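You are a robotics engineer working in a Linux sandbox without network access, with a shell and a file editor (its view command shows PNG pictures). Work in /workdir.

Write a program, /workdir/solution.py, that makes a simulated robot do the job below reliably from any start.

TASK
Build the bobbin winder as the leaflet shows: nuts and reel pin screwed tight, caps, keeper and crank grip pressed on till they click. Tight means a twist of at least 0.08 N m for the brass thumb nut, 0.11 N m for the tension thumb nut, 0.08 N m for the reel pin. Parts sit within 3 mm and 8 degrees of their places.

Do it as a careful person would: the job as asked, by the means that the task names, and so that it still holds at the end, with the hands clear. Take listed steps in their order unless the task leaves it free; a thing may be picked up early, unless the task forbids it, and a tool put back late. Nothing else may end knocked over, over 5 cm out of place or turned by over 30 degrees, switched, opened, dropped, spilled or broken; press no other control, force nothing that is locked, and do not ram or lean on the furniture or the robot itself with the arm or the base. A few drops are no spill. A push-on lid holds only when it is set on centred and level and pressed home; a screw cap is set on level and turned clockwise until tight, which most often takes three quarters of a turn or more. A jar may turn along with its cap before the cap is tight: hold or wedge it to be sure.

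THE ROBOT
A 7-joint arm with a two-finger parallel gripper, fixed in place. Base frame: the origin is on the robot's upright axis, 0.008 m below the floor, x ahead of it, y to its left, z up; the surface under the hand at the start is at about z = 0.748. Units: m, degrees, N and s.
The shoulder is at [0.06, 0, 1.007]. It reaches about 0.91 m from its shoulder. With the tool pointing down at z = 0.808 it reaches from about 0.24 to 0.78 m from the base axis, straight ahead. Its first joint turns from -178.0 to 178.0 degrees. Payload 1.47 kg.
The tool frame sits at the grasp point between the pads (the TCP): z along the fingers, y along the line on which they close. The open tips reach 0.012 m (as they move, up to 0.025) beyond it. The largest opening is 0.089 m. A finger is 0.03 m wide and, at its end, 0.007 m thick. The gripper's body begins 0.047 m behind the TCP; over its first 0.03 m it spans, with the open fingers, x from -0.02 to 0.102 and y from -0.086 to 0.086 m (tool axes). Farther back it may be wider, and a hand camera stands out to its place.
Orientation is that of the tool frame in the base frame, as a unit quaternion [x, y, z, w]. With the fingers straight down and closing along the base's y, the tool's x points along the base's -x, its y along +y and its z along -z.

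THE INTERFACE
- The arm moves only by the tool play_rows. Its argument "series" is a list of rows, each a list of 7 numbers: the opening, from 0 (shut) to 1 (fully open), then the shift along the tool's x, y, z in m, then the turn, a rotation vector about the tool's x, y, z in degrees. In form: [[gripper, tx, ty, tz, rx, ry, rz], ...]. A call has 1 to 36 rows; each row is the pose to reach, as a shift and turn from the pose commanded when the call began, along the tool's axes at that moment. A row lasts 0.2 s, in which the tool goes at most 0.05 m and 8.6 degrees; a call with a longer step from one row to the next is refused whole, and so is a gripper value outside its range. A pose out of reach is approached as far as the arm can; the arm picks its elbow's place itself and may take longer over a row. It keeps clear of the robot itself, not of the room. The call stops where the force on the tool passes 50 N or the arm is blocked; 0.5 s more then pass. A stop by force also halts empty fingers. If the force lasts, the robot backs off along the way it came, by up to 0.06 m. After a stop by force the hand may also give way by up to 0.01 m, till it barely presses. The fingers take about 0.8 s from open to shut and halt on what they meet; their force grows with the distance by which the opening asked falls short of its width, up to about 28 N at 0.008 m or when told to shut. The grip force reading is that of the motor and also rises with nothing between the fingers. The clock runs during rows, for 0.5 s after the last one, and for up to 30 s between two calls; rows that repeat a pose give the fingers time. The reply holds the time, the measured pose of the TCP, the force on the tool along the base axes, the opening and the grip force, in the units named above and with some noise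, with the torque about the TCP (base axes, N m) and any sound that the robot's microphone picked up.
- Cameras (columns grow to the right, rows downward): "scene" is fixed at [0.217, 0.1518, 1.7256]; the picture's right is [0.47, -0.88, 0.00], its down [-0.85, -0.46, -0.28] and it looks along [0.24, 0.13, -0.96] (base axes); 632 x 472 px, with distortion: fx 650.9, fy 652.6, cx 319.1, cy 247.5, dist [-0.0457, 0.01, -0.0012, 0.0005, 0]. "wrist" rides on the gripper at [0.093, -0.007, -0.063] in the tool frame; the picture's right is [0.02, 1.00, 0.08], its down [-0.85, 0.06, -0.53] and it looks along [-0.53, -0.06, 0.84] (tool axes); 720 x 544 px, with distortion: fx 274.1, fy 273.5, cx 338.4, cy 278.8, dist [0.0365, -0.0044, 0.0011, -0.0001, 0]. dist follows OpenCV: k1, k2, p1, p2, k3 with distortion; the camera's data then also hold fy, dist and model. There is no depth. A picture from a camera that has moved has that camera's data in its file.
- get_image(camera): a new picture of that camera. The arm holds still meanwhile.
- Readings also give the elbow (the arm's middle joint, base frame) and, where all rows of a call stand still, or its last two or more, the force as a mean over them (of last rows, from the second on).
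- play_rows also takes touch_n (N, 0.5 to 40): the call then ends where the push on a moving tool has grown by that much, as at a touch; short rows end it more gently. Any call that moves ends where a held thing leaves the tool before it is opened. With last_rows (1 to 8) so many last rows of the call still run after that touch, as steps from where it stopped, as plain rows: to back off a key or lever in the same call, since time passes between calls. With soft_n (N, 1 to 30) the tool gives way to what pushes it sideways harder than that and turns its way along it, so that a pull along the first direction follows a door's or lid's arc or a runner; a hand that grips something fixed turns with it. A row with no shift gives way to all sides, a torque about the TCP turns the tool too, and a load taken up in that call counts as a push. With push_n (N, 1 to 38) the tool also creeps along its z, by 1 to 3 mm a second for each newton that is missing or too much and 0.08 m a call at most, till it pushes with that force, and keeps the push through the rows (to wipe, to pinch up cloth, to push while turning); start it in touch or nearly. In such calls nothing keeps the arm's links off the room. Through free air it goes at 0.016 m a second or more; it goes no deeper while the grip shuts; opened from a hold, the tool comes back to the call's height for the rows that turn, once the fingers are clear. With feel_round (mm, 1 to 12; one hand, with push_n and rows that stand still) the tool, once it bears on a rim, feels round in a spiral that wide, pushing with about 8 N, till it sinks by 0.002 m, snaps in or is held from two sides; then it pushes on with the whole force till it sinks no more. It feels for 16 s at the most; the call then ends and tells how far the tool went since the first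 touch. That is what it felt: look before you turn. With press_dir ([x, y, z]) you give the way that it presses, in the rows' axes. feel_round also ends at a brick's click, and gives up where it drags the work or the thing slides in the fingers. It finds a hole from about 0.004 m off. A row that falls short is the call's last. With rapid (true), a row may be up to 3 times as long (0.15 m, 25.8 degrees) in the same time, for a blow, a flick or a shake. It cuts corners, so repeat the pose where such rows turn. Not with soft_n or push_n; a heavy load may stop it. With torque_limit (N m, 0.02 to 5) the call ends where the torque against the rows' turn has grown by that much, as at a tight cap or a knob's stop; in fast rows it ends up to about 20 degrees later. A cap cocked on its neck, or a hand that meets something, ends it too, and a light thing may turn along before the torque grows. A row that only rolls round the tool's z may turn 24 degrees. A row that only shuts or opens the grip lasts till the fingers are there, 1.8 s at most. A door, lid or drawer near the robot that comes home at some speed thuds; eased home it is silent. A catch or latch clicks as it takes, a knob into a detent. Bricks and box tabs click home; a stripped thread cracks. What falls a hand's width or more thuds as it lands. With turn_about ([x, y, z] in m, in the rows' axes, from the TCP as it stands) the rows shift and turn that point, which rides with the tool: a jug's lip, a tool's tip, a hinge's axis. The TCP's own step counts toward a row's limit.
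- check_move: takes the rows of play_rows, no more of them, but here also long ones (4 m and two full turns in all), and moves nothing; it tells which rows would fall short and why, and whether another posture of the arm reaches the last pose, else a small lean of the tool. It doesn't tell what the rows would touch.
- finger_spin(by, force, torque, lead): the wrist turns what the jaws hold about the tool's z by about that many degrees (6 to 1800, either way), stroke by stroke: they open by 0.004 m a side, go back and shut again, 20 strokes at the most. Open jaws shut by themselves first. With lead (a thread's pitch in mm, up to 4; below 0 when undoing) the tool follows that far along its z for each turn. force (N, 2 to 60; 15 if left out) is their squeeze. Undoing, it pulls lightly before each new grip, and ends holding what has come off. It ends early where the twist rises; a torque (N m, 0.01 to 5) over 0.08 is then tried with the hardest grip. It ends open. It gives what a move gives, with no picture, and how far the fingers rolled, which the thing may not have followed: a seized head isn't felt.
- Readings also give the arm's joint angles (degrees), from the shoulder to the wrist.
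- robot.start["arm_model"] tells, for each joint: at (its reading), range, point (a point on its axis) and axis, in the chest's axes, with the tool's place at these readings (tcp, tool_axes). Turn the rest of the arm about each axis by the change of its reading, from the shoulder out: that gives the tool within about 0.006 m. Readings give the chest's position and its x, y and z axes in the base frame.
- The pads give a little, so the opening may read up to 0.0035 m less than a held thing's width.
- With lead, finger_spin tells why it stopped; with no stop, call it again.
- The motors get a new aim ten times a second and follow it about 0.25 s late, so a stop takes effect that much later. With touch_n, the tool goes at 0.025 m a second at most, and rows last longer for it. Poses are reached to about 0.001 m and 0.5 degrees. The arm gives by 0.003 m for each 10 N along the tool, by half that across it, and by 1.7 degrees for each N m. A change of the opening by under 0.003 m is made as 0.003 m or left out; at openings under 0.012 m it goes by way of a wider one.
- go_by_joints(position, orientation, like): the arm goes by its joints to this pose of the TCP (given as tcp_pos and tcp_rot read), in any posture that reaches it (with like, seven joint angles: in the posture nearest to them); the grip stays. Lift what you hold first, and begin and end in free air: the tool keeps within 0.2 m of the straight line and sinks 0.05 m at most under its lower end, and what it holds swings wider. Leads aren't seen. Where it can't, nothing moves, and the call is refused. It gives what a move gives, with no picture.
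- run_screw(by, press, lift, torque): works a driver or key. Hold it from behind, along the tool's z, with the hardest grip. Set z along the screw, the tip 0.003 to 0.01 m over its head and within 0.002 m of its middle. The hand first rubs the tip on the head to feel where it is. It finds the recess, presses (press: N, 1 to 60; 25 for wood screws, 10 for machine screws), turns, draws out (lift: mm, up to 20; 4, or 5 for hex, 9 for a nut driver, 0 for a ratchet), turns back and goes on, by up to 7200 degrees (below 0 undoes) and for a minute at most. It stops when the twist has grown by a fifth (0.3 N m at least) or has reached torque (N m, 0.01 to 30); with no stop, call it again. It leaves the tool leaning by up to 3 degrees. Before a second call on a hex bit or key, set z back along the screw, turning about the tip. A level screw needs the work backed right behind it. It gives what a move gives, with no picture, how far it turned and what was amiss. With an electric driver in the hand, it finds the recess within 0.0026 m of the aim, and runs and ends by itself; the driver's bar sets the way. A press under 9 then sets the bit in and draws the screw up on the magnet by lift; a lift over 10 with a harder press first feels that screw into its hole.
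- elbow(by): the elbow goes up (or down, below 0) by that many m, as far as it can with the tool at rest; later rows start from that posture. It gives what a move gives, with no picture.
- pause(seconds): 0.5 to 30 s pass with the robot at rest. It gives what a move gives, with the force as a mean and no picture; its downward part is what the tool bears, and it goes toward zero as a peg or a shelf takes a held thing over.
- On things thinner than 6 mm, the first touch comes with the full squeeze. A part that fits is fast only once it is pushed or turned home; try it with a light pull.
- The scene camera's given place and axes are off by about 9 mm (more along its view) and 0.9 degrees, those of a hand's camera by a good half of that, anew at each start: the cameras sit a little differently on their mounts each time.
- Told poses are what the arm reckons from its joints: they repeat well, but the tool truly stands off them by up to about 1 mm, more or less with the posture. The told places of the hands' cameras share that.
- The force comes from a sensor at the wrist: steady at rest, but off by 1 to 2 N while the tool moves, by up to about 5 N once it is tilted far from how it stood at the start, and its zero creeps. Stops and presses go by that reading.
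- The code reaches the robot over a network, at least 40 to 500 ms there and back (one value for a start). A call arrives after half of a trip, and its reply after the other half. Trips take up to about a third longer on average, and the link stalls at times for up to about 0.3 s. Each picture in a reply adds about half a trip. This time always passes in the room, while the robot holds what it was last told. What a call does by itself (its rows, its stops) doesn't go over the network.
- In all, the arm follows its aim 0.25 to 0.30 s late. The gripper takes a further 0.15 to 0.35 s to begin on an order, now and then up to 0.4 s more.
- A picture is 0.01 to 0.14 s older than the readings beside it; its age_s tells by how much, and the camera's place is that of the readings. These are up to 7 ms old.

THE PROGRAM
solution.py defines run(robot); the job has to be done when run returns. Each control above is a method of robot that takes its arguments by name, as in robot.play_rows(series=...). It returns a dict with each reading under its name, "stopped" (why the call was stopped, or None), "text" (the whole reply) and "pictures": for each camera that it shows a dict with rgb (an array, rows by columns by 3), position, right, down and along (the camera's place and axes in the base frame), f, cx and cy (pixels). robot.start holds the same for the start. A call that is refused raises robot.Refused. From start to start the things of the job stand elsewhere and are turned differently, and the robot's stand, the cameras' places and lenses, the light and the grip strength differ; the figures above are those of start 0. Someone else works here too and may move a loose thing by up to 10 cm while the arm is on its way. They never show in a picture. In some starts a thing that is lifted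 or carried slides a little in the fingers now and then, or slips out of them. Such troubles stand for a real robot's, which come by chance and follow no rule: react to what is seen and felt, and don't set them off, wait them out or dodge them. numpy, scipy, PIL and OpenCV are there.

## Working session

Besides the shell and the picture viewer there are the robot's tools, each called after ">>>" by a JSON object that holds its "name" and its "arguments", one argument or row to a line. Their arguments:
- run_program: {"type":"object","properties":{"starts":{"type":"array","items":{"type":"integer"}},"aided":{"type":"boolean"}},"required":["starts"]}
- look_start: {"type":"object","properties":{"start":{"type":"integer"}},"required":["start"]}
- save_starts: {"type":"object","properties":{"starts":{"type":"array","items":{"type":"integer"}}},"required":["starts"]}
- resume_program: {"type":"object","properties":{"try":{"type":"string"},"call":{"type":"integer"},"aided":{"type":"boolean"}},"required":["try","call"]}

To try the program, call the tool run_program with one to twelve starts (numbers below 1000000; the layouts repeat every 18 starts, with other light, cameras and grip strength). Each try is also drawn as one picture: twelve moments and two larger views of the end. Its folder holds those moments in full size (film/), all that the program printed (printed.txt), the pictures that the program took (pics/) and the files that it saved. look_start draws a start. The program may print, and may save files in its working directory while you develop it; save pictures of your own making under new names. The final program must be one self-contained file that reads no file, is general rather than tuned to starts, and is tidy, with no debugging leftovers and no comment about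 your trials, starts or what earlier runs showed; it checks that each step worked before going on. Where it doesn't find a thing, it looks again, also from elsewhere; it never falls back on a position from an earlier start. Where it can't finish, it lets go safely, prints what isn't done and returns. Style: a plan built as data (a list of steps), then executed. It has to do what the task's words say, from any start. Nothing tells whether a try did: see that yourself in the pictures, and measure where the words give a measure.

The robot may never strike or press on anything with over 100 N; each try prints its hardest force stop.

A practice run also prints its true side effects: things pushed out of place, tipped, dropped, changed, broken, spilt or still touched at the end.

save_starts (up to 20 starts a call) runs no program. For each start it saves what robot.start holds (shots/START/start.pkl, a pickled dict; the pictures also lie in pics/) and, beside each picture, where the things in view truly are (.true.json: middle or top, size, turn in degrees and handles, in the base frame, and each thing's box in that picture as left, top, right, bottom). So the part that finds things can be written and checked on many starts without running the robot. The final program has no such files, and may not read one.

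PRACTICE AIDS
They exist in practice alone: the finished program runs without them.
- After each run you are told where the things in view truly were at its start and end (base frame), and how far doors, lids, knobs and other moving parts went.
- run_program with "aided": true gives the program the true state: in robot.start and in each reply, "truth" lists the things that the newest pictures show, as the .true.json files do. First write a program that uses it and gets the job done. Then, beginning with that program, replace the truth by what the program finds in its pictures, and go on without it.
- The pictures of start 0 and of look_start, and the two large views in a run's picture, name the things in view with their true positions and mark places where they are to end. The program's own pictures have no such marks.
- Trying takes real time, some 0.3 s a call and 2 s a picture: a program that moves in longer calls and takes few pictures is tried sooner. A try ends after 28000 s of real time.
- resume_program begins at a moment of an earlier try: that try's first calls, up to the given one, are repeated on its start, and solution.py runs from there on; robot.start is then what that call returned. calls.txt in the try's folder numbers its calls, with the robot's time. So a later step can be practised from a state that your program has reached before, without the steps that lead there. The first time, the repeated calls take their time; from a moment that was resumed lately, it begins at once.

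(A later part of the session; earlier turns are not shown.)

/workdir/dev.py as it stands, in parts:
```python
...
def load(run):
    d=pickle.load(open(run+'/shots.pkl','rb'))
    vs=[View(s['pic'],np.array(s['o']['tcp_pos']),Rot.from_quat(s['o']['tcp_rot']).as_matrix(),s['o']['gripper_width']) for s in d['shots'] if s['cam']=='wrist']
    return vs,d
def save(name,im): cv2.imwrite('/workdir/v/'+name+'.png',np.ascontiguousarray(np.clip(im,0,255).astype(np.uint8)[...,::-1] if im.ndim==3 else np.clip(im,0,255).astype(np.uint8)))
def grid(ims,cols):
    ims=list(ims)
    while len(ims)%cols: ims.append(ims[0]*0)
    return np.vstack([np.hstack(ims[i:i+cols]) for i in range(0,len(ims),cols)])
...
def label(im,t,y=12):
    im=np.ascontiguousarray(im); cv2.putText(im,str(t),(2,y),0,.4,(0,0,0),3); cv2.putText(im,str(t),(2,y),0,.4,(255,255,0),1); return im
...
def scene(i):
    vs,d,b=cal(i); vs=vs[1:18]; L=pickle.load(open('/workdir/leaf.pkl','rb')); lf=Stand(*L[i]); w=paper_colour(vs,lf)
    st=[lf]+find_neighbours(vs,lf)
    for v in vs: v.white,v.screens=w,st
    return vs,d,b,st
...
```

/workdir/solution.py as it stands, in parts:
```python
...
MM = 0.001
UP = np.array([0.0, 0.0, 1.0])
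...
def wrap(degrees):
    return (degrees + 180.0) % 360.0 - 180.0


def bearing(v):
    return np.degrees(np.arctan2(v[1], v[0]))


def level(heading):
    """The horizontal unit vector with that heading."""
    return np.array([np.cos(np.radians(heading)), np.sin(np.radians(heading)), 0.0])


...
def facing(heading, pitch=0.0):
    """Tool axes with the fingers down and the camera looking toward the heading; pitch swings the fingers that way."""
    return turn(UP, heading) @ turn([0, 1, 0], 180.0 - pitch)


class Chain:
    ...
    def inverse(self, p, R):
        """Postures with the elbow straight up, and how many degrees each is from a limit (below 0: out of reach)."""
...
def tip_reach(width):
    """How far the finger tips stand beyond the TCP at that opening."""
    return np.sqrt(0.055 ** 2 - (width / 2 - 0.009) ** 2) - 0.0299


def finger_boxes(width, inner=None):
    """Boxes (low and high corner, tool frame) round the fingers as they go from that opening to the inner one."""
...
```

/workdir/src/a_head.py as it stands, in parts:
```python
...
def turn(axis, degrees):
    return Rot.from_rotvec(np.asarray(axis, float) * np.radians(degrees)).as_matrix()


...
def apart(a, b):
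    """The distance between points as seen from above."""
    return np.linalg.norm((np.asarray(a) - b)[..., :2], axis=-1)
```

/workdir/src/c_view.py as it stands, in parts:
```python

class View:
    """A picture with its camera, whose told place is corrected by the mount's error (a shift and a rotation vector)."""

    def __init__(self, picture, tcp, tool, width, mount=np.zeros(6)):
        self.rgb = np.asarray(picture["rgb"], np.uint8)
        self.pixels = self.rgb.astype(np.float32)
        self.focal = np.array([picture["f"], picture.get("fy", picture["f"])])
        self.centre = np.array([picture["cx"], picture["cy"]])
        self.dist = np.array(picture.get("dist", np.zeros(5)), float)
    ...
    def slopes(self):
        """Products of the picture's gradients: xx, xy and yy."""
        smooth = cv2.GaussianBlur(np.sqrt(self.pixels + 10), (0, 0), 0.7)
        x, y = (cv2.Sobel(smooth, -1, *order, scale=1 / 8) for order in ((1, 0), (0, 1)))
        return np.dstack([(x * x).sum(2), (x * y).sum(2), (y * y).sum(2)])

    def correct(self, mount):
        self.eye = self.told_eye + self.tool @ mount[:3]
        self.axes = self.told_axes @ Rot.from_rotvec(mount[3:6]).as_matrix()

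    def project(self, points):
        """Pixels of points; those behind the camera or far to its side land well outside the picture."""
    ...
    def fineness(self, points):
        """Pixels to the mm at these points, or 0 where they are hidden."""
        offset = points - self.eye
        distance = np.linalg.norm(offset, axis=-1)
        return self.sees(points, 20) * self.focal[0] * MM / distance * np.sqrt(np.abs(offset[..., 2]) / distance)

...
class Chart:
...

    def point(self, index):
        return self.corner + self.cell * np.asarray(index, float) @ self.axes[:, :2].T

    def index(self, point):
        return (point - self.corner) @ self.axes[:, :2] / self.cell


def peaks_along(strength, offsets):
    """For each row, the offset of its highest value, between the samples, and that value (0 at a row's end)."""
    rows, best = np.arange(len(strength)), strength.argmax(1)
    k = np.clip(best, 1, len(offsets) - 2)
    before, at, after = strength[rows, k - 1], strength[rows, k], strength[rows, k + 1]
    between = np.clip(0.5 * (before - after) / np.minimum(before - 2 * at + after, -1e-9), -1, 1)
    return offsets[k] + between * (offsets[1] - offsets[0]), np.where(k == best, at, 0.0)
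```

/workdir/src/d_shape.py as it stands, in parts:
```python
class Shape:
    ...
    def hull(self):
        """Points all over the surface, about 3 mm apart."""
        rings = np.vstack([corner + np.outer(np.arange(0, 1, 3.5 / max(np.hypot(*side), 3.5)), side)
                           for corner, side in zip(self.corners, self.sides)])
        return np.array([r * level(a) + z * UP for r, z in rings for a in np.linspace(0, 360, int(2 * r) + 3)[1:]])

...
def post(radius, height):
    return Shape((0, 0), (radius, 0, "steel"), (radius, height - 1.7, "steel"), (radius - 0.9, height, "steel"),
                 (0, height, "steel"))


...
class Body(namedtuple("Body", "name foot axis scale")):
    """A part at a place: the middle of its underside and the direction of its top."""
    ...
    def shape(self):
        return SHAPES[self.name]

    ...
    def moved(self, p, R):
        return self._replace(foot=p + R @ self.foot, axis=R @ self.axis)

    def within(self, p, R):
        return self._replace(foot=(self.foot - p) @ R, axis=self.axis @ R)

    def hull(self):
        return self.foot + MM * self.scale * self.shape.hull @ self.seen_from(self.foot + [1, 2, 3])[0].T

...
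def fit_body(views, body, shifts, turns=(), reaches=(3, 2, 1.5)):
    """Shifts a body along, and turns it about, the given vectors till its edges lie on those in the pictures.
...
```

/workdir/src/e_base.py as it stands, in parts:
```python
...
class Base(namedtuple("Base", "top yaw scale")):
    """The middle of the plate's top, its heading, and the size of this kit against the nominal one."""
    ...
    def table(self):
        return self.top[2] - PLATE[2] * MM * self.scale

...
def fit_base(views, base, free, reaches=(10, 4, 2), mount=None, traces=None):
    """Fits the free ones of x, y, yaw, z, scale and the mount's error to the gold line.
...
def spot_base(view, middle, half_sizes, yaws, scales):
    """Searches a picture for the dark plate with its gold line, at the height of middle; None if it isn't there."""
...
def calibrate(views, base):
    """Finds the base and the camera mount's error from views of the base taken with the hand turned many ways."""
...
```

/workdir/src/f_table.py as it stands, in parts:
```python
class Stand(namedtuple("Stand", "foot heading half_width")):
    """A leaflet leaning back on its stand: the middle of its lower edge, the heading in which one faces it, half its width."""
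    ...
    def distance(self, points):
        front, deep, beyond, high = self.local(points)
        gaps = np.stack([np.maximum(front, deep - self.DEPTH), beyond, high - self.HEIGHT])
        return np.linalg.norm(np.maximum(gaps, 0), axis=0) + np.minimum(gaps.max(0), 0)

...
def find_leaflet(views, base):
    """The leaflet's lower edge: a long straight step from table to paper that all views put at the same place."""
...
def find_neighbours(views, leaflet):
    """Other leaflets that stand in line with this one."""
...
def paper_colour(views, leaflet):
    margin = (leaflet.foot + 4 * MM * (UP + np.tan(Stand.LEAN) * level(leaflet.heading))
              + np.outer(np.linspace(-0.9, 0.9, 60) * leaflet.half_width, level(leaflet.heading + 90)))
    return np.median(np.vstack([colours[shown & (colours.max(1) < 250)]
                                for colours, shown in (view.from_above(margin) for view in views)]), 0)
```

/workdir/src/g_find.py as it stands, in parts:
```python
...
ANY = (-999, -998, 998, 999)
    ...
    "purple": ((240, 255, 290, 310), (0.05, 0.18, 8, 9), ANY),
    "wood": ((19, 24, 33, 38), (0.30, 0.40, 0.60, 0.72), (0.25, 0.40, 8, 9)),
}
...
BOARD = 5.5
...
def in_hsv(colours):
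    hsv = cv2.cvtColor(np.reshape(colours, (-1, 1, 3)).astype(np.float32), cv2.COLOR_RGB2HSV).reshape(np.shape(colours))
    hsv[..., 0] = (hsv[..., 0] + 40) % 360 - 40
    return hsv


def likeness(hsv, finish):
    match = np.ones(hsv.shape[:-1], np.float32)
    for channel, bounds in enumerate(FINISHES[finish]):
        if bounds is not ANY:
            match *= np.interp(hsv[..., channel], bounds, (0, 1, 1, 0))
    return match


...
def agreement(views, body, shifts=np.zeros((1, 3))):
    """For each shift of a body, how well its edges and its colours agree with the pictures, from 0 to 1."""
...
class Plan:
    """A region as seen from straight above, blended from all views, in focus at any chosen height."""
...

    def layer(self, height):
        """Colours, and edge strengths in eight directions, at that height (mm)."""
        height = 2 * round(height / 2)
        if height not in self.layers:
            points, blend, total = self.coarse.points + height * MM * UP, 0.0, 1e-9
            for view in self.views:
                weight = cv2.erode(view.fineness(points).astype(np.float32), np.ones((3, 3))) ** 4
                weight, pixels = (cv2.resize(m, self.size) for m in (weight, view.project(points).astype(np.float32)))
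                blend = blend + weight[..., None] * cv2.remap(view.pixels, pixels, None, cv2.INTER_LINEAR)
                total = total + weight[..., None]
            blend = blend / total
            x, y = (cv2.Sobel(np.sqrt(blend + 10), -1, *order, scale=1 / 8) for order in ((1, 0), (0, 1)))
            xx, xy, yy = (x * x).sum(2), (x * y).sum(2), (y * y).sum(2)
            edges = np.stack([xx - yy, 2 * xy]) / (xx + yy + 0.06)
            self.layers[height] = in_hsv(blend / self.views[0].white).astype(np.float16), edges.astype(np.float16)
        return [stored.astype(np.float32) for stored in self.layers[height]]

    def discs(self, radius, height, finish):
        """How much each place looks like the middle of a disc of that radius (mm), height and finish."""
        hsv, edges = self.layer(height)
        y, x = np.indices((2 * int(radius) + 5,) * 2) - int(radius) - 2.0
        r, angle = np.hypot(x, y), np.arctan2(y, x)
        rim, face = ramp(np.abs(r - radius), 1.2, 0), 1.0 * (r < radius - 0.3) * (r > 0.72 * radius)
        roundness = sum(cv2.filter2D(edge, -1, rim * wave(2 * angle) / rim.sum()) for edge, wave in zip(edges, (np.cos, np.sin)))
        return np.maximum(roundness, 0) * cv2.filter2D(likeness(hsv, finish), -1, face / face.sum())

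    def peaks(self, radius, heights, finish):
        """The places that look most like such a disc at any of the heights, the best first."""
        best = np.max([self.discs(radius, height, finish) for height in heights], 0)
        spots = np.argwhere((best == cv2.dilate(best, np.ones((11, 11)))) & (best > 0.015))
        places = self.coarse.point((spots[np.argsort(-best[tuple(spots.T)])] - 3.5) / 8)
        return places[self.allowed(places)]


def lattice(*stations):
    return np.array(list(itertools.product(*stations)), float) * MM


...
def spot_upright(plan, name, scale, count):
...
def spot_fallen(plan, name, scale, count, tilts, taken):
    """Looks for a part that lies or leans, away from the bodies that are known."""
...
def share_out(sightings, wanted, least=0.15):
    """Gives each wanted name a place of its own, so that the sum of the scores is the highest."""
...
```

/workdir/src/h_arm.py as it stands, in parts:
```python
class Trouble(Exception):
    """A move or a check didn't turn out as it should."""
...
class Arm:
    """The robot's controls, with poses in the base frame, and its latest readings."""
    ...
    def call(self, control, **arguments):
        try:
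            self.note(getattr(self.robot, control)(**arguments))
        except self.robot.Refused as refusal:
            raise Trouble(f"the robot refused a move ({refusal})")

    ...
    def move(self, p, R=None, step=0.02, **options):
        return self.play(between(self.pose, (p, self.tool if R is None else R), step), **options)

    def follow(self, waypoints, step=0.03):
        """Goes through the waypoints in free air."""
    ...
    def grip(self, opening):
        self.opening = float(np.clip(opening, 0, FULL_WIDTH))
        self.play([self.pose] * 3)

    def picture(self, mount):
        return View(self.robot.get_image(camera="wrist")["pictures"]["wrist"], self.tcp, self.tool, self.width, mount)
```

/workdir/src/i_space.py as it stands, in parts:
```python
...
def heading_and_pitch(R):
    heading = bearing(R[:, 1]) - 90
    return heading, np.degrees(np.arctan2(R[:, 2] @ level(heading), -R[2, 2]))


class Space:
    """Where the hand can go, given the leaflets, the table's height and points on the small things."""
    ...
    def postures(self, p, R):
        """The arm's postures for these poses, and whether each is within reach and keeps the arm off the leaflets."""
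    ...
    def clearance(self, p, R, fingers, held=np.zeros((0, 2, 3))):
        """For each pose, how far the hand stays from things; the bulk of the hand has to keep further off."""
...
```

```bash
cd /workdir && cat > src/j_bench.py <<'EOF'


ROUGH_TABLE = 0.748
# Views of the base for calibrating the camera: heading against the base's bearing, pitch, outward shift and height.
CALIBRATION_VIEWS = [(-20, 0, -0.04, 0.22), (-75, 0, -0.03, 0.16), (-170, 0, -0.08, 0.17), (75, 0, -0.03, 0.16),
                     (20, 25, -0.04, 0.15), (20, -20, -0.03, 0.18)]


class Bench:
    """What is known of the table and the things on it, and the ways of finding out more."""

    def __init__(self, arm):
        self.arm, self.mount, self.white = arm, np.zeros(6), np.full(3, 160.0)
        self.base, self.stands, self.boards = None, [], []
        self.loose, self.fitted, self.views = [], [], []

    def look(self):
        view = self.arm.picture(self.mount)
        view.white, view.screens = self.white, self.stands
        return view

    def space(self, *ignored):
        bodies = [body for body in self.loose + self.fitted + [self.base.post(name) for name in POSTS]
                  if not any(body is other for other in ignored)]
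        plate = self.base.place(lattice(np.linspace(-110, 110, 38), np.linspace(-42, 42, 15), [0]) / MM)
        return Space(self.arm, self.stands, self.base.table, np.vstack([plate] + [body.hull() for body in bodies]))

    def on_table(self, deep, along):
        """A point on the table, measured from the middle of the leaflet's lower edge."""
        leaflet = self.stands[0]
        return leaflet.foot + deep * level(leaflet.heading) + along * level(leaflet.heading + 90)

    def swing_to(self, p, heading, pitch=0.0):
        """Goes by the joints to the nearest pose within reach; for use high above the table."""
        for inward, twist in itertools.product(np.arange(0, 0.2, 0.02), (0, -20, 20)):
            place, R = p - inward * np.sign(apart(p, 0) - 0.5) * level(bearing(p)), facing(heading + twist, pitch)
            q, margin = self.arm.chain.inverse(place, R)
            if margin[0] > 14:
                return self.arm.call("go_by_joints", position=place.tolist(), like=q[0].tolist(),
                                     orientation=Rot.from_matrix(R).as_quat().tolist())

    def find_base(self):
        for toward in (0, 40, -40, 20, -20):
            self.swing_to(0.38 * level(toward) + 1.05 * UP, toward - 20)
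            views = [self.look()]
            base = spot_base(views[0], 0.5 * level(toward) + (ROUGH_TABLE + 0.01) * UP, (0.45, 0.55), range(0, 180, 3), (0.92, 1, 1.08))
            if base is None:
                continue
            for heading, pitch, outward, height in CALIBRATION_VIEWS:
                ahead = bearing(base.top)
                self.swing_to(np.r_[base.top[:2], ROUGH_TABLE + height] + outward * level(ahead), ahead + heading, pitch)
                views.append(self.look())
            base, mount, agreeing = calibrate(views, base)
            leaflet = find_leaflet(views, base) if (agreeing > 50).sum() >= 5 else None
            if leaflet:
                break
        else:
            raise Trouble("the winder's base and its leaflet were not found")
        self.mount, self.white = mount, paper_colour(views, leaflet)
        self.stands += [leaflet] + find_neighbours(views, leaflet)
        for view in views:
            view.white = self.white
        self.base = max((base, base._replace(yaw=base.yaw + 180)),
                        key=lambda way: sum(agreement(views[1:], way.post(name))[0] for name in POSTS))
        self.views = views

    def view_of(self, target, height, heading=None):
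        """Takes a picture of a place from about that height, looking toward the given heading if the hand can."""
        space, now = self.space(), heading_and_pitch(self.arm.tool)[0]
        options = np.array(list(itertools.product(range(0, 360, 15), (0, -20, -40, 20), (18, 6, 30), (0, 0.03, 0.06, 0.12))))
        swing = np.abs(wrap(options[:, 0] - (now if heading is None else heading)))
        R = np.array([facing(toward, pitch) for toward, pitch, _, _ in options])
        slant = np.radians(options[:, 2])
        offsets = np.column_stack([-np.tan(slant), 0 * slant, 1 + 0 * slant]) * (height + options[:, 3:]) + self.arm.camera
        p = target - (R @ offsets[..., None])[..., 0]
        q, fine = space.postures(p, R)
        cost = (swing / (200 if heading is None else 40) + np.abs(q[:, 6] - self.arm.joints[6]) / 300 + np.abs(q[:, 6]) / 400
                + np.abs(options[:, 1]) / 15 + np.abs(options[:, 2] - 18) / 30 + options[:, 3] / 0.04)
        fingers, tries = finger_boxes(self.arm.width), 0
        for k in np.flatnonzero(fine)[np.argsort(cost[fine])]:
            if p[k, 2] > space.table + 0.045 and space.clearance(p[[k]], R[[k]], fingers)[0] > 0.012 and tries < 6:
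                try:
                    route = space.route((p[k], R[k]), space.table + (0.125 if apart(p[k], self.arm.tcp) > 0.12 else 0))
                except Trouble:
                    tries += 1
                    continue
                self.arm.follow(route)
                return [self.look()]
        return []

    def survey(self):
        """Pictures of the whole table, from above the tallest of the parts."""
        stations = [(-0.30, -0.24), (-0.17, -0.24), (-0.05, -0.24), (0.06, -0.28), (-0.05, -0.08), (-0.17, -0.08), (-0.30, -0.08),
                    (-0.30, 0.08), (-0.17, 0.08), (-0.05, 0.08), (0.06, 0.26), (-0.05, 0.24), (-0.17, 0.24), (-0.30, 0.24)]
        return [view for deep, along in stations for view in self.view_of(self.on_table(deep, along), 0.18)]
EOF
cat > x_log.py <<'EOF'

import pickle, time
np.set_printoptions(precision=2,suppress=True,linewidth=200)
class Spy:
    """dev only: logs calls"""
    def __init__(s,robot): s.r=robot; s.start=robot.start; s.Refused=robot.Refused; s.o=robot.start; s.shots=[]; s.n=0; s.log=open('log.txt','w'); s.truth=robot.start.get('truth')
    def __getattr__(s,name):
        def f(**k):
            s.n+=1
            o=getattr(s.r,name)(**k)
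            if name=='get_image':
                pic=dict(o['pictures'][k['camera']]); pic['rgb']=cv2.imencode('.png',np.asarray(pic['rgb'],np.uint8))[1]
                s.shots.append(dict(n=s.n,pic=pic,cam=k['camera'],truth=o.get('truth'),o={k:v for k,v in s.o.items() if k in('tcp_pos','tcp_rot','gripper_width')})); s.truth=o.get('truth')
                print(s.n,'PIC',len(s.shots)-1,file=s.log)
            else:
                s.o=o
                extra=[l for l in o['text'].split('\n') if l.split(':')[0] not in s.start and 'joints allow' not in l]
                print(s.n,'t%.0f'%o['time_s'],name,{a:(b if a!='series' else (len(b),np.round(b[-1],4).tolist())) for a,b in k.items() if a not in('like','orientation','position')},o['tcp_pos'],'F',o['ft_force'],'T',o['wrist_torque'],'w',o['gripper_width'],o['grip_force'],*extra,file=s.log)
            return o
        return f
    def say(s,*a): print('#',*a,file=s.log); s.log.flush()
    def dump(s,**k): s.log.flush(); pickle.dump(dict(shots=s.shots,**k),open('shots.pkl','wb'))
def state(b): return dict(mount=b.mount,white=b.white,base=b.base and tuple(b.base),stands=[tuple(s) for s in b.stands],loose=[tuple(s) for s in b.loose],fitted=[tuple(s) for s in b.fitted],boards=[tuple(s) for s in b.boards])
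EOF
cat > x_run.py <<'EOF'
def run(robot):
    robot=Spy(robot); arm=Arm(robot); b=Bench(arm); t0=time.time()
    try:
        b.find_base(); t1=time.time(); vs=b.survey(); print(len(vs),len(b.stands),t1-t0,time.time()-t1)
    finally: robot.dump(**state(b))
EOF
cat > mk.sh <<'EOF'
#!/bin/bash
cd /workdir; cat src/*.py x_log.py x_run.py > solution.py; python3 -m py_compile solution.py
EOF
chmod +x mk.sh; ./mk.sh
cat >> dev.py <<'EOF'
def rundir(n,start=''): return sorted(glob.glob(f'/workdir/runs/{n:03d}_start{start}'+('*' if start=='' else '')))[0]
class Run:
    def __init__(s,n,start=''):
        s.d=d=pickle.load(open(rundir(n,start)+'/shots.pkl','rb')); s.base=Base(*d['base']); s.stands=[Stand(*t) for t in d['stands']]
        s.loose=[Body(*t) for t in d['loose']]; s.fitted=[Body(*t) for t in d['fitted']]; s.n=len(d['shots'])
    def view(s,k):
        t=s.d['shots'][k]; pic=dict(t['pic']); pic['rgb']=cv2.imdecode(pic['rgb'],1)
        v=View(pic,np.array(t['o']['tcp_pos']),Rot.from_quat(t['o']['tcp_rot']).as_matrix(),t['o']['gripper_width'],s.d['mount']); v.white,v.screens=s.d['white'],s.stands; return v
    def views(s,a=0,b=None): return [s.view(k) for k in range(s.n)[a:b]]
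EOF
```

```text
(no output)
```

>>> {"name": "run_program", "arguments": {
  "starts": [3],
  "aided": true
}}

```text
start 3: the program ran to its end; ended at 77 s after 42 calls; force stops 0; side effects: none; picture: runs/009_start3/film.png
truly, at the start (base frame, m): winder base middle [0.552, 0.218, 0.762], turned -42.0 degrees; spacer collar middle [0.45, 0.123, 0.74], turned 72.0 degrees; spacer collar middle [0.626, 0.313, 0.74], turned -136.0 degrees; spacer collar middle [0.328, 0.282, 0.746], turned 148.0 degrees; hand wheel middle [0.406, 0.433, 0.755], turned -83.0 degrees; idler wheel middle [0.286, 0.255, 0.749], turned -73.0 degrees; spindle pulley middle [0.391, 0.19, 0.753], turned -11.0 degrees; bobbin middle [0.452, 0.19, 0.742], turned 3.0 degrees; tension disc middle [0.62, 0.05, 0.751], turned -37.0 degrees; tension disc middle [0.67, 0.001, 0.751], turned 125.0 degrees; tension spring middle [0.713, -0.047, 0.743], turned -49.0 degrees; felt washer middle [0.752, 0.087, 0.752], turned -56.0 degrees; thread reel middle [0.684, 0.241, 0.76], turned 146.0 degrees; brass thumb nut middle [0.574, 0.329, 0.742], turned 72.0 degrees; crank grip middle [0.498, 0.101, 0.744], turned 11.0 degrees; idler cap middle [0.444, 0.345, 0.748], turned 3.0 degrees
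truly, at the end (base frame, m): winder base middle [0.552, 0.218, 0.762], turned -42.0 degrees; spacer collar middle [0.45, 0.123, 0.74], turned 72.0 degrees; spacer collar middle [0.626, 0.313, 0.74], turned -136.0 degrees; spacer collar middle [0.328, 0.282, 0.746], turned 148.0 degrees; hand wheel middle [0.406, 0.433, 0.755], turned -83.0 degrees; idler wheel middle [0.286, 0.255, 0.749], turned -73.0 degrees; spindle pulley middle [0.391, 0.19, 0.753], turned -11.0 degrees; bobbin middle [0.452, 0.19, 0.742], turned 3.0 degrees; tension disc middle [0.62, 0.05, 0.751], turned -37.0 degrees; tension disc middle [0.67, 0.001, 0.751], turned 125.0 degrees; tension spring middle [0.713, -0.047, 0.743], turned -49.0 degrees; felt washer middle [0.752, 0.087, 0.752], turned -56.0 degrees; thread reel middle [0.684, 0.241, 0.76], turned 146.0 degrees; brass thumb nut middle [0.574, 0.329, 0.742], turned 72.0 degrees; crank grip middle [0.498, 0.101, 0.744], turned 11.0 degrees; idler cap middle [0.444, 0.345, 0.748], turned 3.0 degrees
14 2 17.285089254379272 35.12708806991577
```

```bash
cd /workdir && python3 - <<'EOF'
p='src/g_find.py'; s=open(p).read()
a=s.index('    def layer(self'); b=s.index('    def discs(self')
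s=s[:a]+'''    def point(self, index):
        return self.coarse.point((np.asarray(index) - 3.5) / 8)

    def blend(self, height):
        points, colours, total = self.coarse.points + height * MM * UP, 0.0, 1e-9
        for view in self.views:
            weight = cv2.erode(view.fineness(points).astype(np.float32), np.ones((3, 3))) ** 4
            weight, pixels = (cv2.resize(m, self.size) for m in (weight, view.project(points).astype(np.float32)))
            colours = colours + weight[..., None] * cv2.remap(view.pixels, pixels, None, cv2.INTER_LINEAR)
            total = total + weight[..., None]
        return colours / total

    def layer(self, height):
        """Colours, and the strength and direction of edges, at that height (mm)."""
        height = 2 * round(height / 2)
        if height not in self.layers:
            colours = self.blend(height)
            xx, xy, yy = np.moveaxis(slopes_of(colours), -1, 0)
            edges = np.stack([xx - yy, 2 * xy]) / (xx + yy + 0.06)
            self.layers[height] = in_hsv(colours / self.views[0].white).astype(np.float16), edges.astype(np.float16)
        return [stored.astype(np.float32) for stored in self.layers[height]]

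'''+s[b:]
s=s.replace("self.coarse.point((spots[np.argsort(-best[tuple(spots.T)])] - 3.5) / 8)","self.point(spots[np.argsort(-best[tuple(spots.T)])])")
s=s.replace('''def lattice(''','''class Board(namedtuple("Board", "middle heading half_sizes")):
    def beyond(self, points):
        """How far points lie outside the board, as seen from above."""
        return (np.abs((points - self.middle) @ turn(UP, self.heading))[..., :2] - self.half_sizes).max(-1)


def find_boards(plan):
    """The two boards, told by their grain, which runs across the table's, and then by their edges."""
    colours = plan.blend(BOARD)
    xx, _, yy = np.moveaxis(cv2.blur(slopes_of(cv2.GaussianBlur(colours, (0, 0), 1.2)), (7, 7)), -1, 0)
    grain = ((xx - yy) / (xx + yy + 1e-4) + 1) * likeness(in_hsv(colours / plan.views[0].white), "timber")
    fill, boards = cv2.blur(grain, (125, 290), borderType=cv2.BORDER_CONSTANT), []
    for _ in range(2):
        middle, fits = np.array(np.unravel_index(fill.argmax(), fill.shape)), []
        fill[:, max(middle[1] - 200, 0):middle[1] + 200] = -9
        offsets = np.moveaxis(np.mgrid[-190:191, -95:96], 0, -1)
        for yaw in np.arange(-12, 12.1, 0.5):
            index = (middle + offsets @ turn(UP, yaw)[:2, :2].T)[..., ::-1].astype(np.float32)
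            patch = cv2.remap(np.dstack([np.sqrt(colours + 10), 0.6 * grain]), index, None, cv2.INTER_LINEAR)
            sides, score = [], 0.0
            for profile, sizes in ((np.median(patch[:, 45:-45], 1), (260, 325)), (np.median(patch[65:-65], 0), (112, 145))):
                step = np.sqrt(np.linalg.norm(ndimage.gaussian_filter1d(profile, 1.2, axis=0, order=1), axis=1))
                pairs = np.tril(np.triu(step[:, None] + step, sizes[0]), sizes[1])
                sides.append(np.array(np.unravel_index(pairs.argmax(), pairs.shape)) - len(step) // 2)
                score += pairs.max() / sizes[0]
            centre = plan.point(middle + turn(UP, yaw)[:2, :2] @ np.mean(sides, 1))
            fits.append((score, Board(centre, bearing(plan.coarse.axes[:, 0]) + yaw, np.ptp(sides, axis=1) * MM / 2)))
        boards.append(max(fits, key=lambda fit: fit[0])[1])
    return boards


def lattice(''')
s=s.replace('''    "wood": ((19''','''    "timber": ((8, 18, 45, 55), (0.15, 0.28, 8, 9), ANY),
    "wood": ((19''')
open(p,'w').write(s)
p='src/c_view.py'; s=open(p).read()
a=s.index('        """Products of the picture'); b=s.index('    def correct(')
s=s[:a]+'''        return slopes_of(cv2.GaussianBlur(self.pixels, (0, 0), 0.7))

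'''+s[b:]
s=s.replace('''class View:''','''def slopes_of(colours):
    """Products of an image's gradients: xx, xy and yy."""
    x, y = (cv2.Sobel(np.sqrt(colours + 10), -1, *order, scale=1 / 8) for order in ((1, 0), (0, 1)))
    return np.dstack([(x * x).sum(2), (x * y).sum(2), (y * y).sum(2)])


class View:''')
open(p,'w').write(s)
EOF
cat > t14.py <<'EOF'
from dev import *
ims=[]
for i in range(18):
    vs,d,b,st=scene(i); lf=st[0]
    plan=Plan(vs,lf.foot-.11*level(lf.heading),lf.heading,(.27,.36),None)
    im=plan.blend(5.5)*1.3; P=plan.point(np.moveaxis(np.indices(im.shape[:2]),0,-1))
    for B in find_boards(plan):
        im[np.abs(B.beyond(P)-.004)<.0008]=(0,255,0)
    ims.append(label(cv2.resize(np.clip(im[25:400,30:-30][::-1,::-1],0,255).astype(np.uint8),None,fx=.7,fy=.7,interpolation=cv2.INTER_AREA),i))
save('a',grid(ims,4))
EOF
python3 t14.py
```

```text
(no output)
```

View /workdir/v/a.png

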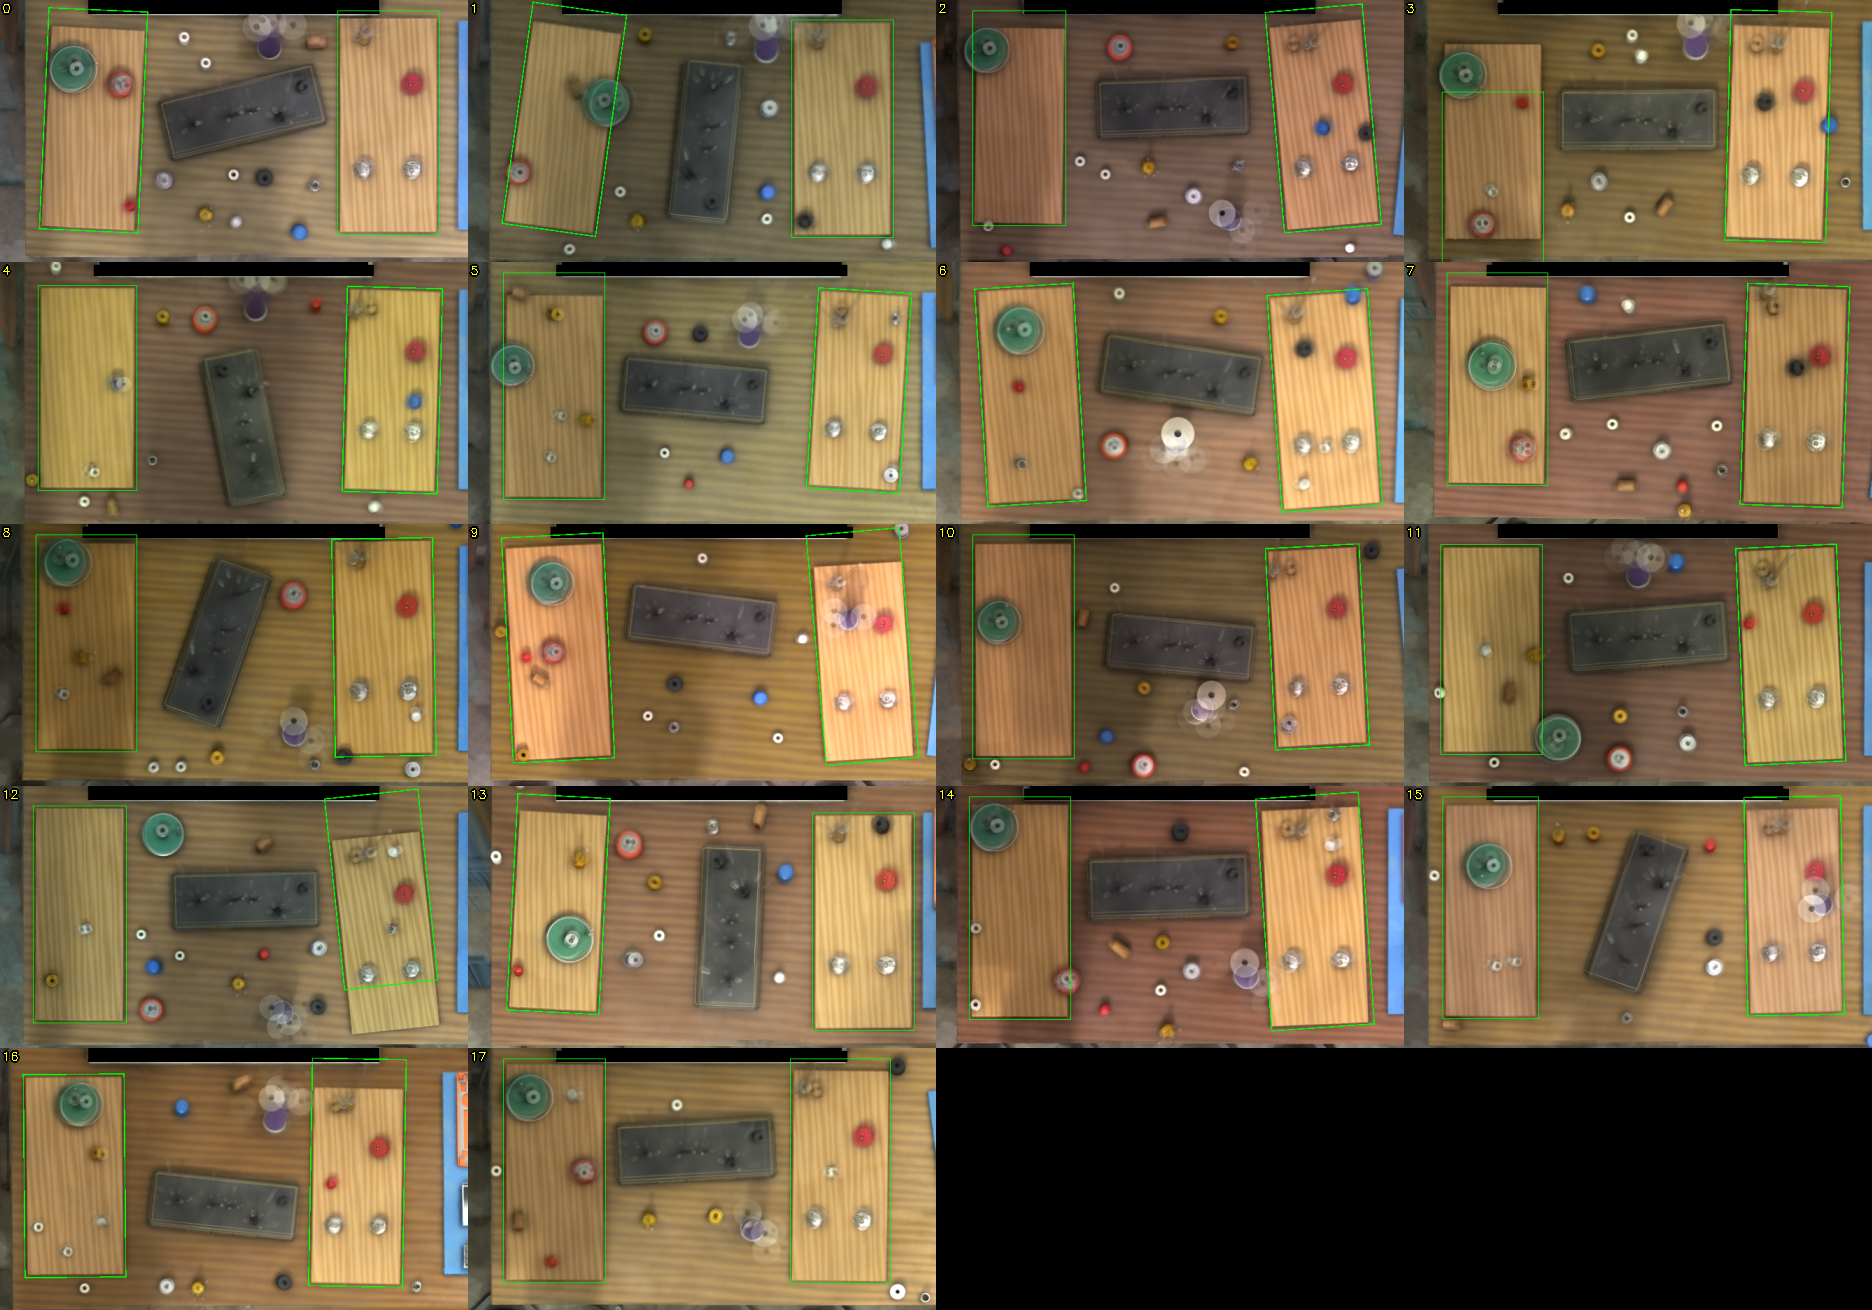

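```bash
cd /workdir && python3 - <<'EOF'
p='src/g_find.py'; s=open(p).read()
s=s.replace('''                pairs = np.tril(np.triu(step[:, None] + step, sizes[0]), sizes[1])
''','''                onset = np.clip(15 * ndimage.gaussian_filter1d(profile[:, 3], 8, order=1), -0.4, 0.4)
                pairs = np.tril(np.triu((step * onset)[:, None] - step * onset, sizes[0]), sizes[1])
''')
s=s.replace('''    fill, boards = cv2.blur''','''    image = np.dstack([np.sqrt(colours + 10), 0.6 * grain])
    fill, boards = cv2.blur''').replace("cv2.remap(np.dstack([np.sqrt(colours + 10), 0.6 * grain]), index","cv2.remap(image, index")
open(p,'w').write(s)
EOF
sed -i 's/fx=.7,fy=.7/fx=.5,fy=.5/; s/<.0008/<.001/; s/grid(ims,4)/grid(ims,5)/' t14.py; python3 t14.py
```

```text
(no output)
```

View /workdir/v/a.png

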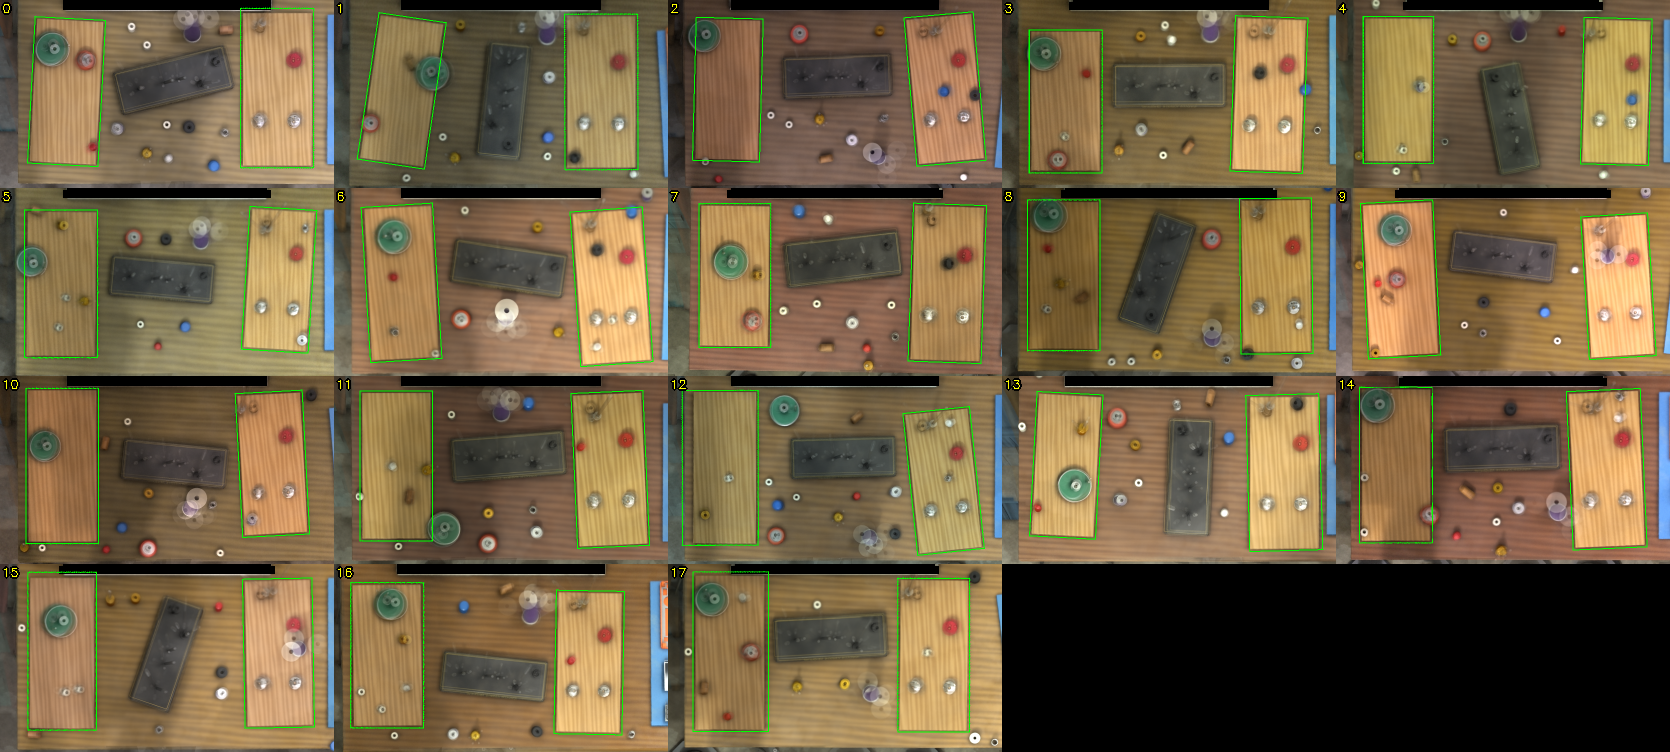

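```bash
cd /workdir && python3 - <<'EOF'
p='src/j_bench.py'; s=open(p).read()
s=s.replace("np.vstack([plate] + [body.hull() for body in bodies]))","np.vstack([plate] + [body.hull() for body in bodies]))")
s+='''
    def open_table(self, points):
        return np.all([self.base.beyond(points) > 2 * MM] + [stand.distance(points) > 2 * MM for stand in self.stands], 0)

    def take_stock(self, wanted):
        self.views = self.survey()
        plan = Plan(self.views, self.on_table(-0.11, 0), self.stands[0].heading, (0.27, 0.37), self.open_table)
        self.boards = find_boards(plan)
        sightings = [s for name in set(wanted) for s in spot_upright(plan, name, self.base.scale, 14)]
        found = share_out(sightings, [name for name in wanted if name != "crank grip"])
        sightings += spot_fallen(plan, "crank grip", self.base.scale, 6, [90], [s.body for s in found])
        self.loose = [s.body for s in share_out(sightings, wanted)]
'''
open(p,'w').write(s)
EOF
cat > src/k_grasp.py <<'EOF'


# Where each part is held: its radius there, the height of the finger tips, and the top of the band that they hold.
BANDS = {"spacer collar": (7, 1.8, 7.9), "spindle pulley": (8.9, 2.5, 11.8), "idler wheel": (18, 1.8, 8.1),
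         "hand wheel": (31.9, 1.8, 8.7), "idler cap": (7, 2.5, 10.4), "brass thumb nut": (8.9, 7.0, 10.7),
         "crank grip": (7, 2, 23.6), "bobbin": (10.2, 2, 11.7), "bobbin keeper": (6.5, 2.5, 11.5),
         "tension disc": (12, -1.2, 2.5), "tension spring": (6.3, 2, 11.8), "tension thumb nut": (10.95, 2, 11),
         "reel pin": (7.9, 8.2, 14.7), "felt washer": (13.9, -1, 3.9), "thread reel": (16, 20, 46.8),
         "reel cap": (10, 2.5, 10.5)}
PAD = 0.015
Grasp = namedtuple("Grasp", "cost pose hold")


def grip_width(body):
    return 2 * BANDS[body.name][0] * MM * body.scale


def upright_pitch(hold):
    """The pitch of the hand at which a held part is upright."""
    return np.degrees(np.arctan2(-hold.axis[0], -hold.axis[2]))


def upright_grasp(body, heading, pitch=0.0, offset=0.0):
    R = facing(heading, pitch)
    return body.at(BANDS[body.name][1]) - R @ [offset, 0, tip_reach(grip_width(body))], R
EOF
cat > x_run.py <<'EOF'
STEPS=[('spacer collar','wheel post',0,37,'set'),('spacer collar','idler post',0,30.3,'set'),('spacer collar','spindle post',0,16.8,'set'),
('spindle pulley','spindle post',7.9,16.8,'set'),('hand wheel','wheel post',7.9,37,'set'),('idler wheel','idler post',7.9,30.3,'set'),
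('idler cap','idler post',21.9,30.3,'press'),('brass thumb nut','wheel post',27.5,37,'screw'),
('bobbin','spindle post',19.7,39.9,'set'),('bobbin keeper','spindle post',31.4,39.9,'press'),
('tension disc','tension post',7.7,35.5,'set'),('tension disc','tension post',10.7,35.5,'set'),('tension spring','tension post',13.7,35.5,'set'),
('tension thumb nut','tension post',25.5,35.5,'screw'),('reel pin','reel boss',1,7.5,'screw'),('felt washer','reel boss',15.7,75.7,'set'),
('thread reel','reel boss',19.6,75.7,'set'),('reel cap','reel boss',66.4,75.7,'press')]
def bestpose(space,poses,fingers,arm):
    p=np.array([a for a,_ in poses]); R=np.array([a for _,a in poses]); q,fine=space.postures(p,R); c=space.clearance(p,R,fingers)
    cost=-np.minimum(c,.008)*300+np.abs(q[:,6]-arm.joints[6])/300+np.abs(q[:,6])/400+99*~fine
    return poses[cost.argmin()],c[cost.argmin()]
def run(robot):
    robot=Spy(robot); arm=Arm(robot); b=Bench(arm)
    try:
        b.find_base(); b.take_stock([s[0] for s in STEPS]+['crank grip','pin holder']); print([x.name for x in b.loose])
        arm.grip(.01); spot=b.base.place((48,20,0)); sp=b.space()
        pose,c=bestpose(sp,[(spot+(tip_reach(.01)+.008)*UP,facing(h)) for h in range(0,360,10)],finger_boxes(.01),arm)
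        arm.follow(sp.route(pose,0)); arm.move(arm.tcp-.014*UP,step=.003,touch_n=3); dz=arm.tcp[2]-tip_reach(arm.width)-spot[2]; print('dz',dz)
        arm.move(arm.tcp+.05*UP)
        for name,post,seat,top,kind in STEPS:
            robot.say('STEP',name); body=[x for x in b.loose if x.name==name][0]; w=grip_width(body); sp=b.space(body)
            pose,c=bestpose(sp,[upright_grasp(body,h) for h in range(0,360,10)],finger_boxes(w+.01,w),arm)
            arm.opening=w+.01; arm.follow(sp.route((pose[0]+(body.height+.02)*UP,pose[1]),sp.table+.125))
            v=b.look(); nb=fit_body([v],body,np.eye(3)[:2]*MM); robot.say('shift',(nb.foot-body.foot)*1e3,'clear',c)
            arm.move(pose[0]+(.012+dz)*UP,pose[1]); arm.move(pose[0]+dz*UP,pose[1],step=.005,touch_n=4); arm.grip(w-.008)
            b.loose=[x for x in b.loose if x is not body]
            hold=body.moved(dz*UP,np.eye(3)).within(*arm.pose); robot.say('hold',hold.foot*1e3,'w',w,arm.width); hold.foot[1]=0
            b.look(); arm.move(arm.tcp+.03*UP); b.look()
            sp=b.space(); at=b.base.place(np.add(POSTS[post],(0,0,seat)))+dz*UP; rise=(top-seat)*MM*b.base.scale
            pose,c=bestpose(sp,[(at-facing(h)@hold.foot,facing(h)) for h in (b.base.yaw,b.base.yaw+180,b.base.yaw+15,b.base.yaw-15)],finger_boxes(w+.01,w+.009),arm)
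            h=hold.hull(); held=np.array([[h.min(0),h.max(0)]])
            arm.follow(sp.route((pose[0]+(rise+.015)*UP,pose[1]),0,held)); v=b.look()
            nb,_,ag=fit_base([v],b.base,3,(4,2)); robot.say('base',(nb.place(POSTS[post])-b.base.place(POSTS[post]))*1e3,nb.yaw-b.base.yaw,ag,'clear',c)
            arm.move(pose[0]+(rise+.006)*UP,pose[1]); arm.move(pose[0]-.002*UP,pose[1],step=.003,touch_n=5)
            robot.say('after descent',(arm.tcp-pose[0])*1e3,'rise',rise*1e3); print(name,robot.n,(arm.tcp-pose[0])*1e3,'rise',rise*1e3)
            if kind=='press':
                arm.move(pose[0]-.014*UP,pose[1],step=.002,touch_n=38); robot.say('after press',(arm.tcp-pose[0])*1e3)
            if kind=='screw':
                for k in range(3):
                    arm.call('finger_spin',by=1800,force=15,torque=.15,lead=1.0); robot.say('after spin',(arm.tcp-pose[0])*1e3,arm.joints[6]); b.look()
                    if 'twist' in arm.text: break
            arm.grip(w+.009); arm.move(np.r_[arm.tcp[:2],pose[0][2]+max(rise,body.height)+.02]); b.look()
            b.fitted.append(Body(name,at-dz*UP,UP,b.base.scale))
    finally: robot.dump(**state(b))
EOF
./mk.sh
```

```text
(no output)
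```

>>> {"name": "run_program", "arguments": {
  "starts": [12],
  "aided": true
}}

```text
start 12: the program ran to its end; ended at 914 s after 339 calls; force stops 0; side effects: none; picture: runs/010_start12/film.png
truly, at the start (base frame, m): winder base middle [0.449, 0.315, 0.77], turned -44.0 degrees; spacer collar middle [0.328, 0.327, 0.749], turned -120.0 degrees; spacer collar middle [0.311, 0.387, 0.749], turned 159.0 degrees; spacer collar middle [0.26, 0.449, 0.755], turned -155.0 degrees; hand wheel middle [0.433, 0.464, 0.758], turned -46.0 degrees; idler wheel middle [0.244, 0.301, 0.752], turned 57.0 degrees; spindle pulley middle [0.358, 0.24, 0.761], turned 145.0 degrees; bobbin middle [0.473, 0.193, 0.751], turned 149.0 degrees; tension disc middle [0.495, 0.116, 0.759], turned -47.0 degrees; tension disc middle [0.545, 0.075, 0.759], turned -49.0 degrees; tension spring middle [0.568, 0.136, 0.757], turned -24.0 degrees; felt washer middle [0.615, 0.159, 0.76], turned -49.0 degrees; thread reel middle [0.372, 0.166, 0.768], turned -79.0 degrees; brass thumb nut middle [0.174, 0.433, 0.757], turned 110.0 degrees; crank grip middle [0.526, 0.352, 0.752], turned -4.0 degrees; idler cap middle [0.413, 0.242, 0.751], turned 107.0 degrees
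truly, at the end (base frame, m): winder base middle [0.449, 0.316, 0.77], turned -44.0 degrees; spacer collar middle [0.455, 0.31, 0.762], turned 160.0 degrees; hand wheel middle [0.402, 0.361, 0.778], turned -86.0 degrees; idler wheel middle [0.436, 0.328, 0.773], turned 53.0 degrees; spindle pulley middle [0.455, 0.31, 0.781], turned -179.0 degrees; bobbin middle [0.389, 0.229, 0.751], turned 129.0 degrees; tension disc middle [0.469, 0.272, 0.768], turned -25.0 degrees; tension disc middle [0.469, 0.272, 0.77], turned -32.0 degrees; tension spring middle [0.47, 0.271, 0.777], turned -9.0 degrees; thread reel middle [0.518, 0.27, 0.802], turned -85.0 degrees; brass thumb nut middle [0.402, 0.361, 0.791], turned 76.0 degrees; crank grip middle [0.526, 0.352, 0.752], turned -4.0 degrees; idler cap middle [0.436, 0.328, 0.787], turned 106.0 degrees; bobbin keeper middle [0.455, 0.31, 0.796], turned -64.0 degrees; tension thumb nut middle [0.47, 0.272, 0.788], turned 56.0 degrees; reel cap middle [0.518, 0.27, 0.83], turned 178.0 degrees
['spacer collar', 'spacer collar', 'spacer collar', 'spindle pulley', 'hand wheel', 'idler wheel', 'idler cap', 'brass thumb nut', 'bobbin', 'bobbin keeper', 'tension disc', 'tension disc', 'tension spring', 'tension thumb nut', 'reel pin', 'felt washer', 'thread reel', 'reel cap', 'crank grip', 'pin holder']
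dz -0.0001264477081559523
spacer collar 59 [-0.54  0.51 25.81] rise 34.76210383137915
spacer collar 74 [ 0.21  0.19 -0.95] rise 28.46734448894022
spacer collar 89 [-0.03  0.14 -0.27] rise 15.78387417208567
spindle pulley 104 [ 0.24 -0.01 -0.36] rise 8.361695245926336
hand wheel 119 [-0.22  0.57 18.63] rise 27.339924905219817
idler wheel 134 [ 0.2  -0.02 -0.7 ] rise 21.045165562780888
idler cap 149 [ 0.1  -0.28  1.96] rise 7.891937086042836
brass thumb nut 165 [-0.06  0.44  6.35] rise 8.925405037786538
bobbin 186 [ 1.04  0.29 -1.37] rise 18.97822965929348
bobbin keeper 201 [0.71 0.42 1.5 ] rise 7.985888718019535
tension disc 218 [ 0.25 -0.44 24.79] rise 26.118553689522713
tension disc 233 [ 0.22 -0.31 12.36] rise 23.3000047302217
tension spring 248 [-0.01  0.01 -0.12] rise 20.481455770920686
tension thumb nut 263 [ 0.11 -0.5   5.45] rise 9.39516319767004
reel pin 284 [-0.08  0.17  6.47] rise 6.106856078485526
felt washer 305 [0.09 0.   1.67] rise 56.370979186020236
thread reel 320 [-0.13 -0.06  2.46] rise 52.70686553892893
reel cap 335 [0.1  0.   4.11] rise 8.737501773833134
```

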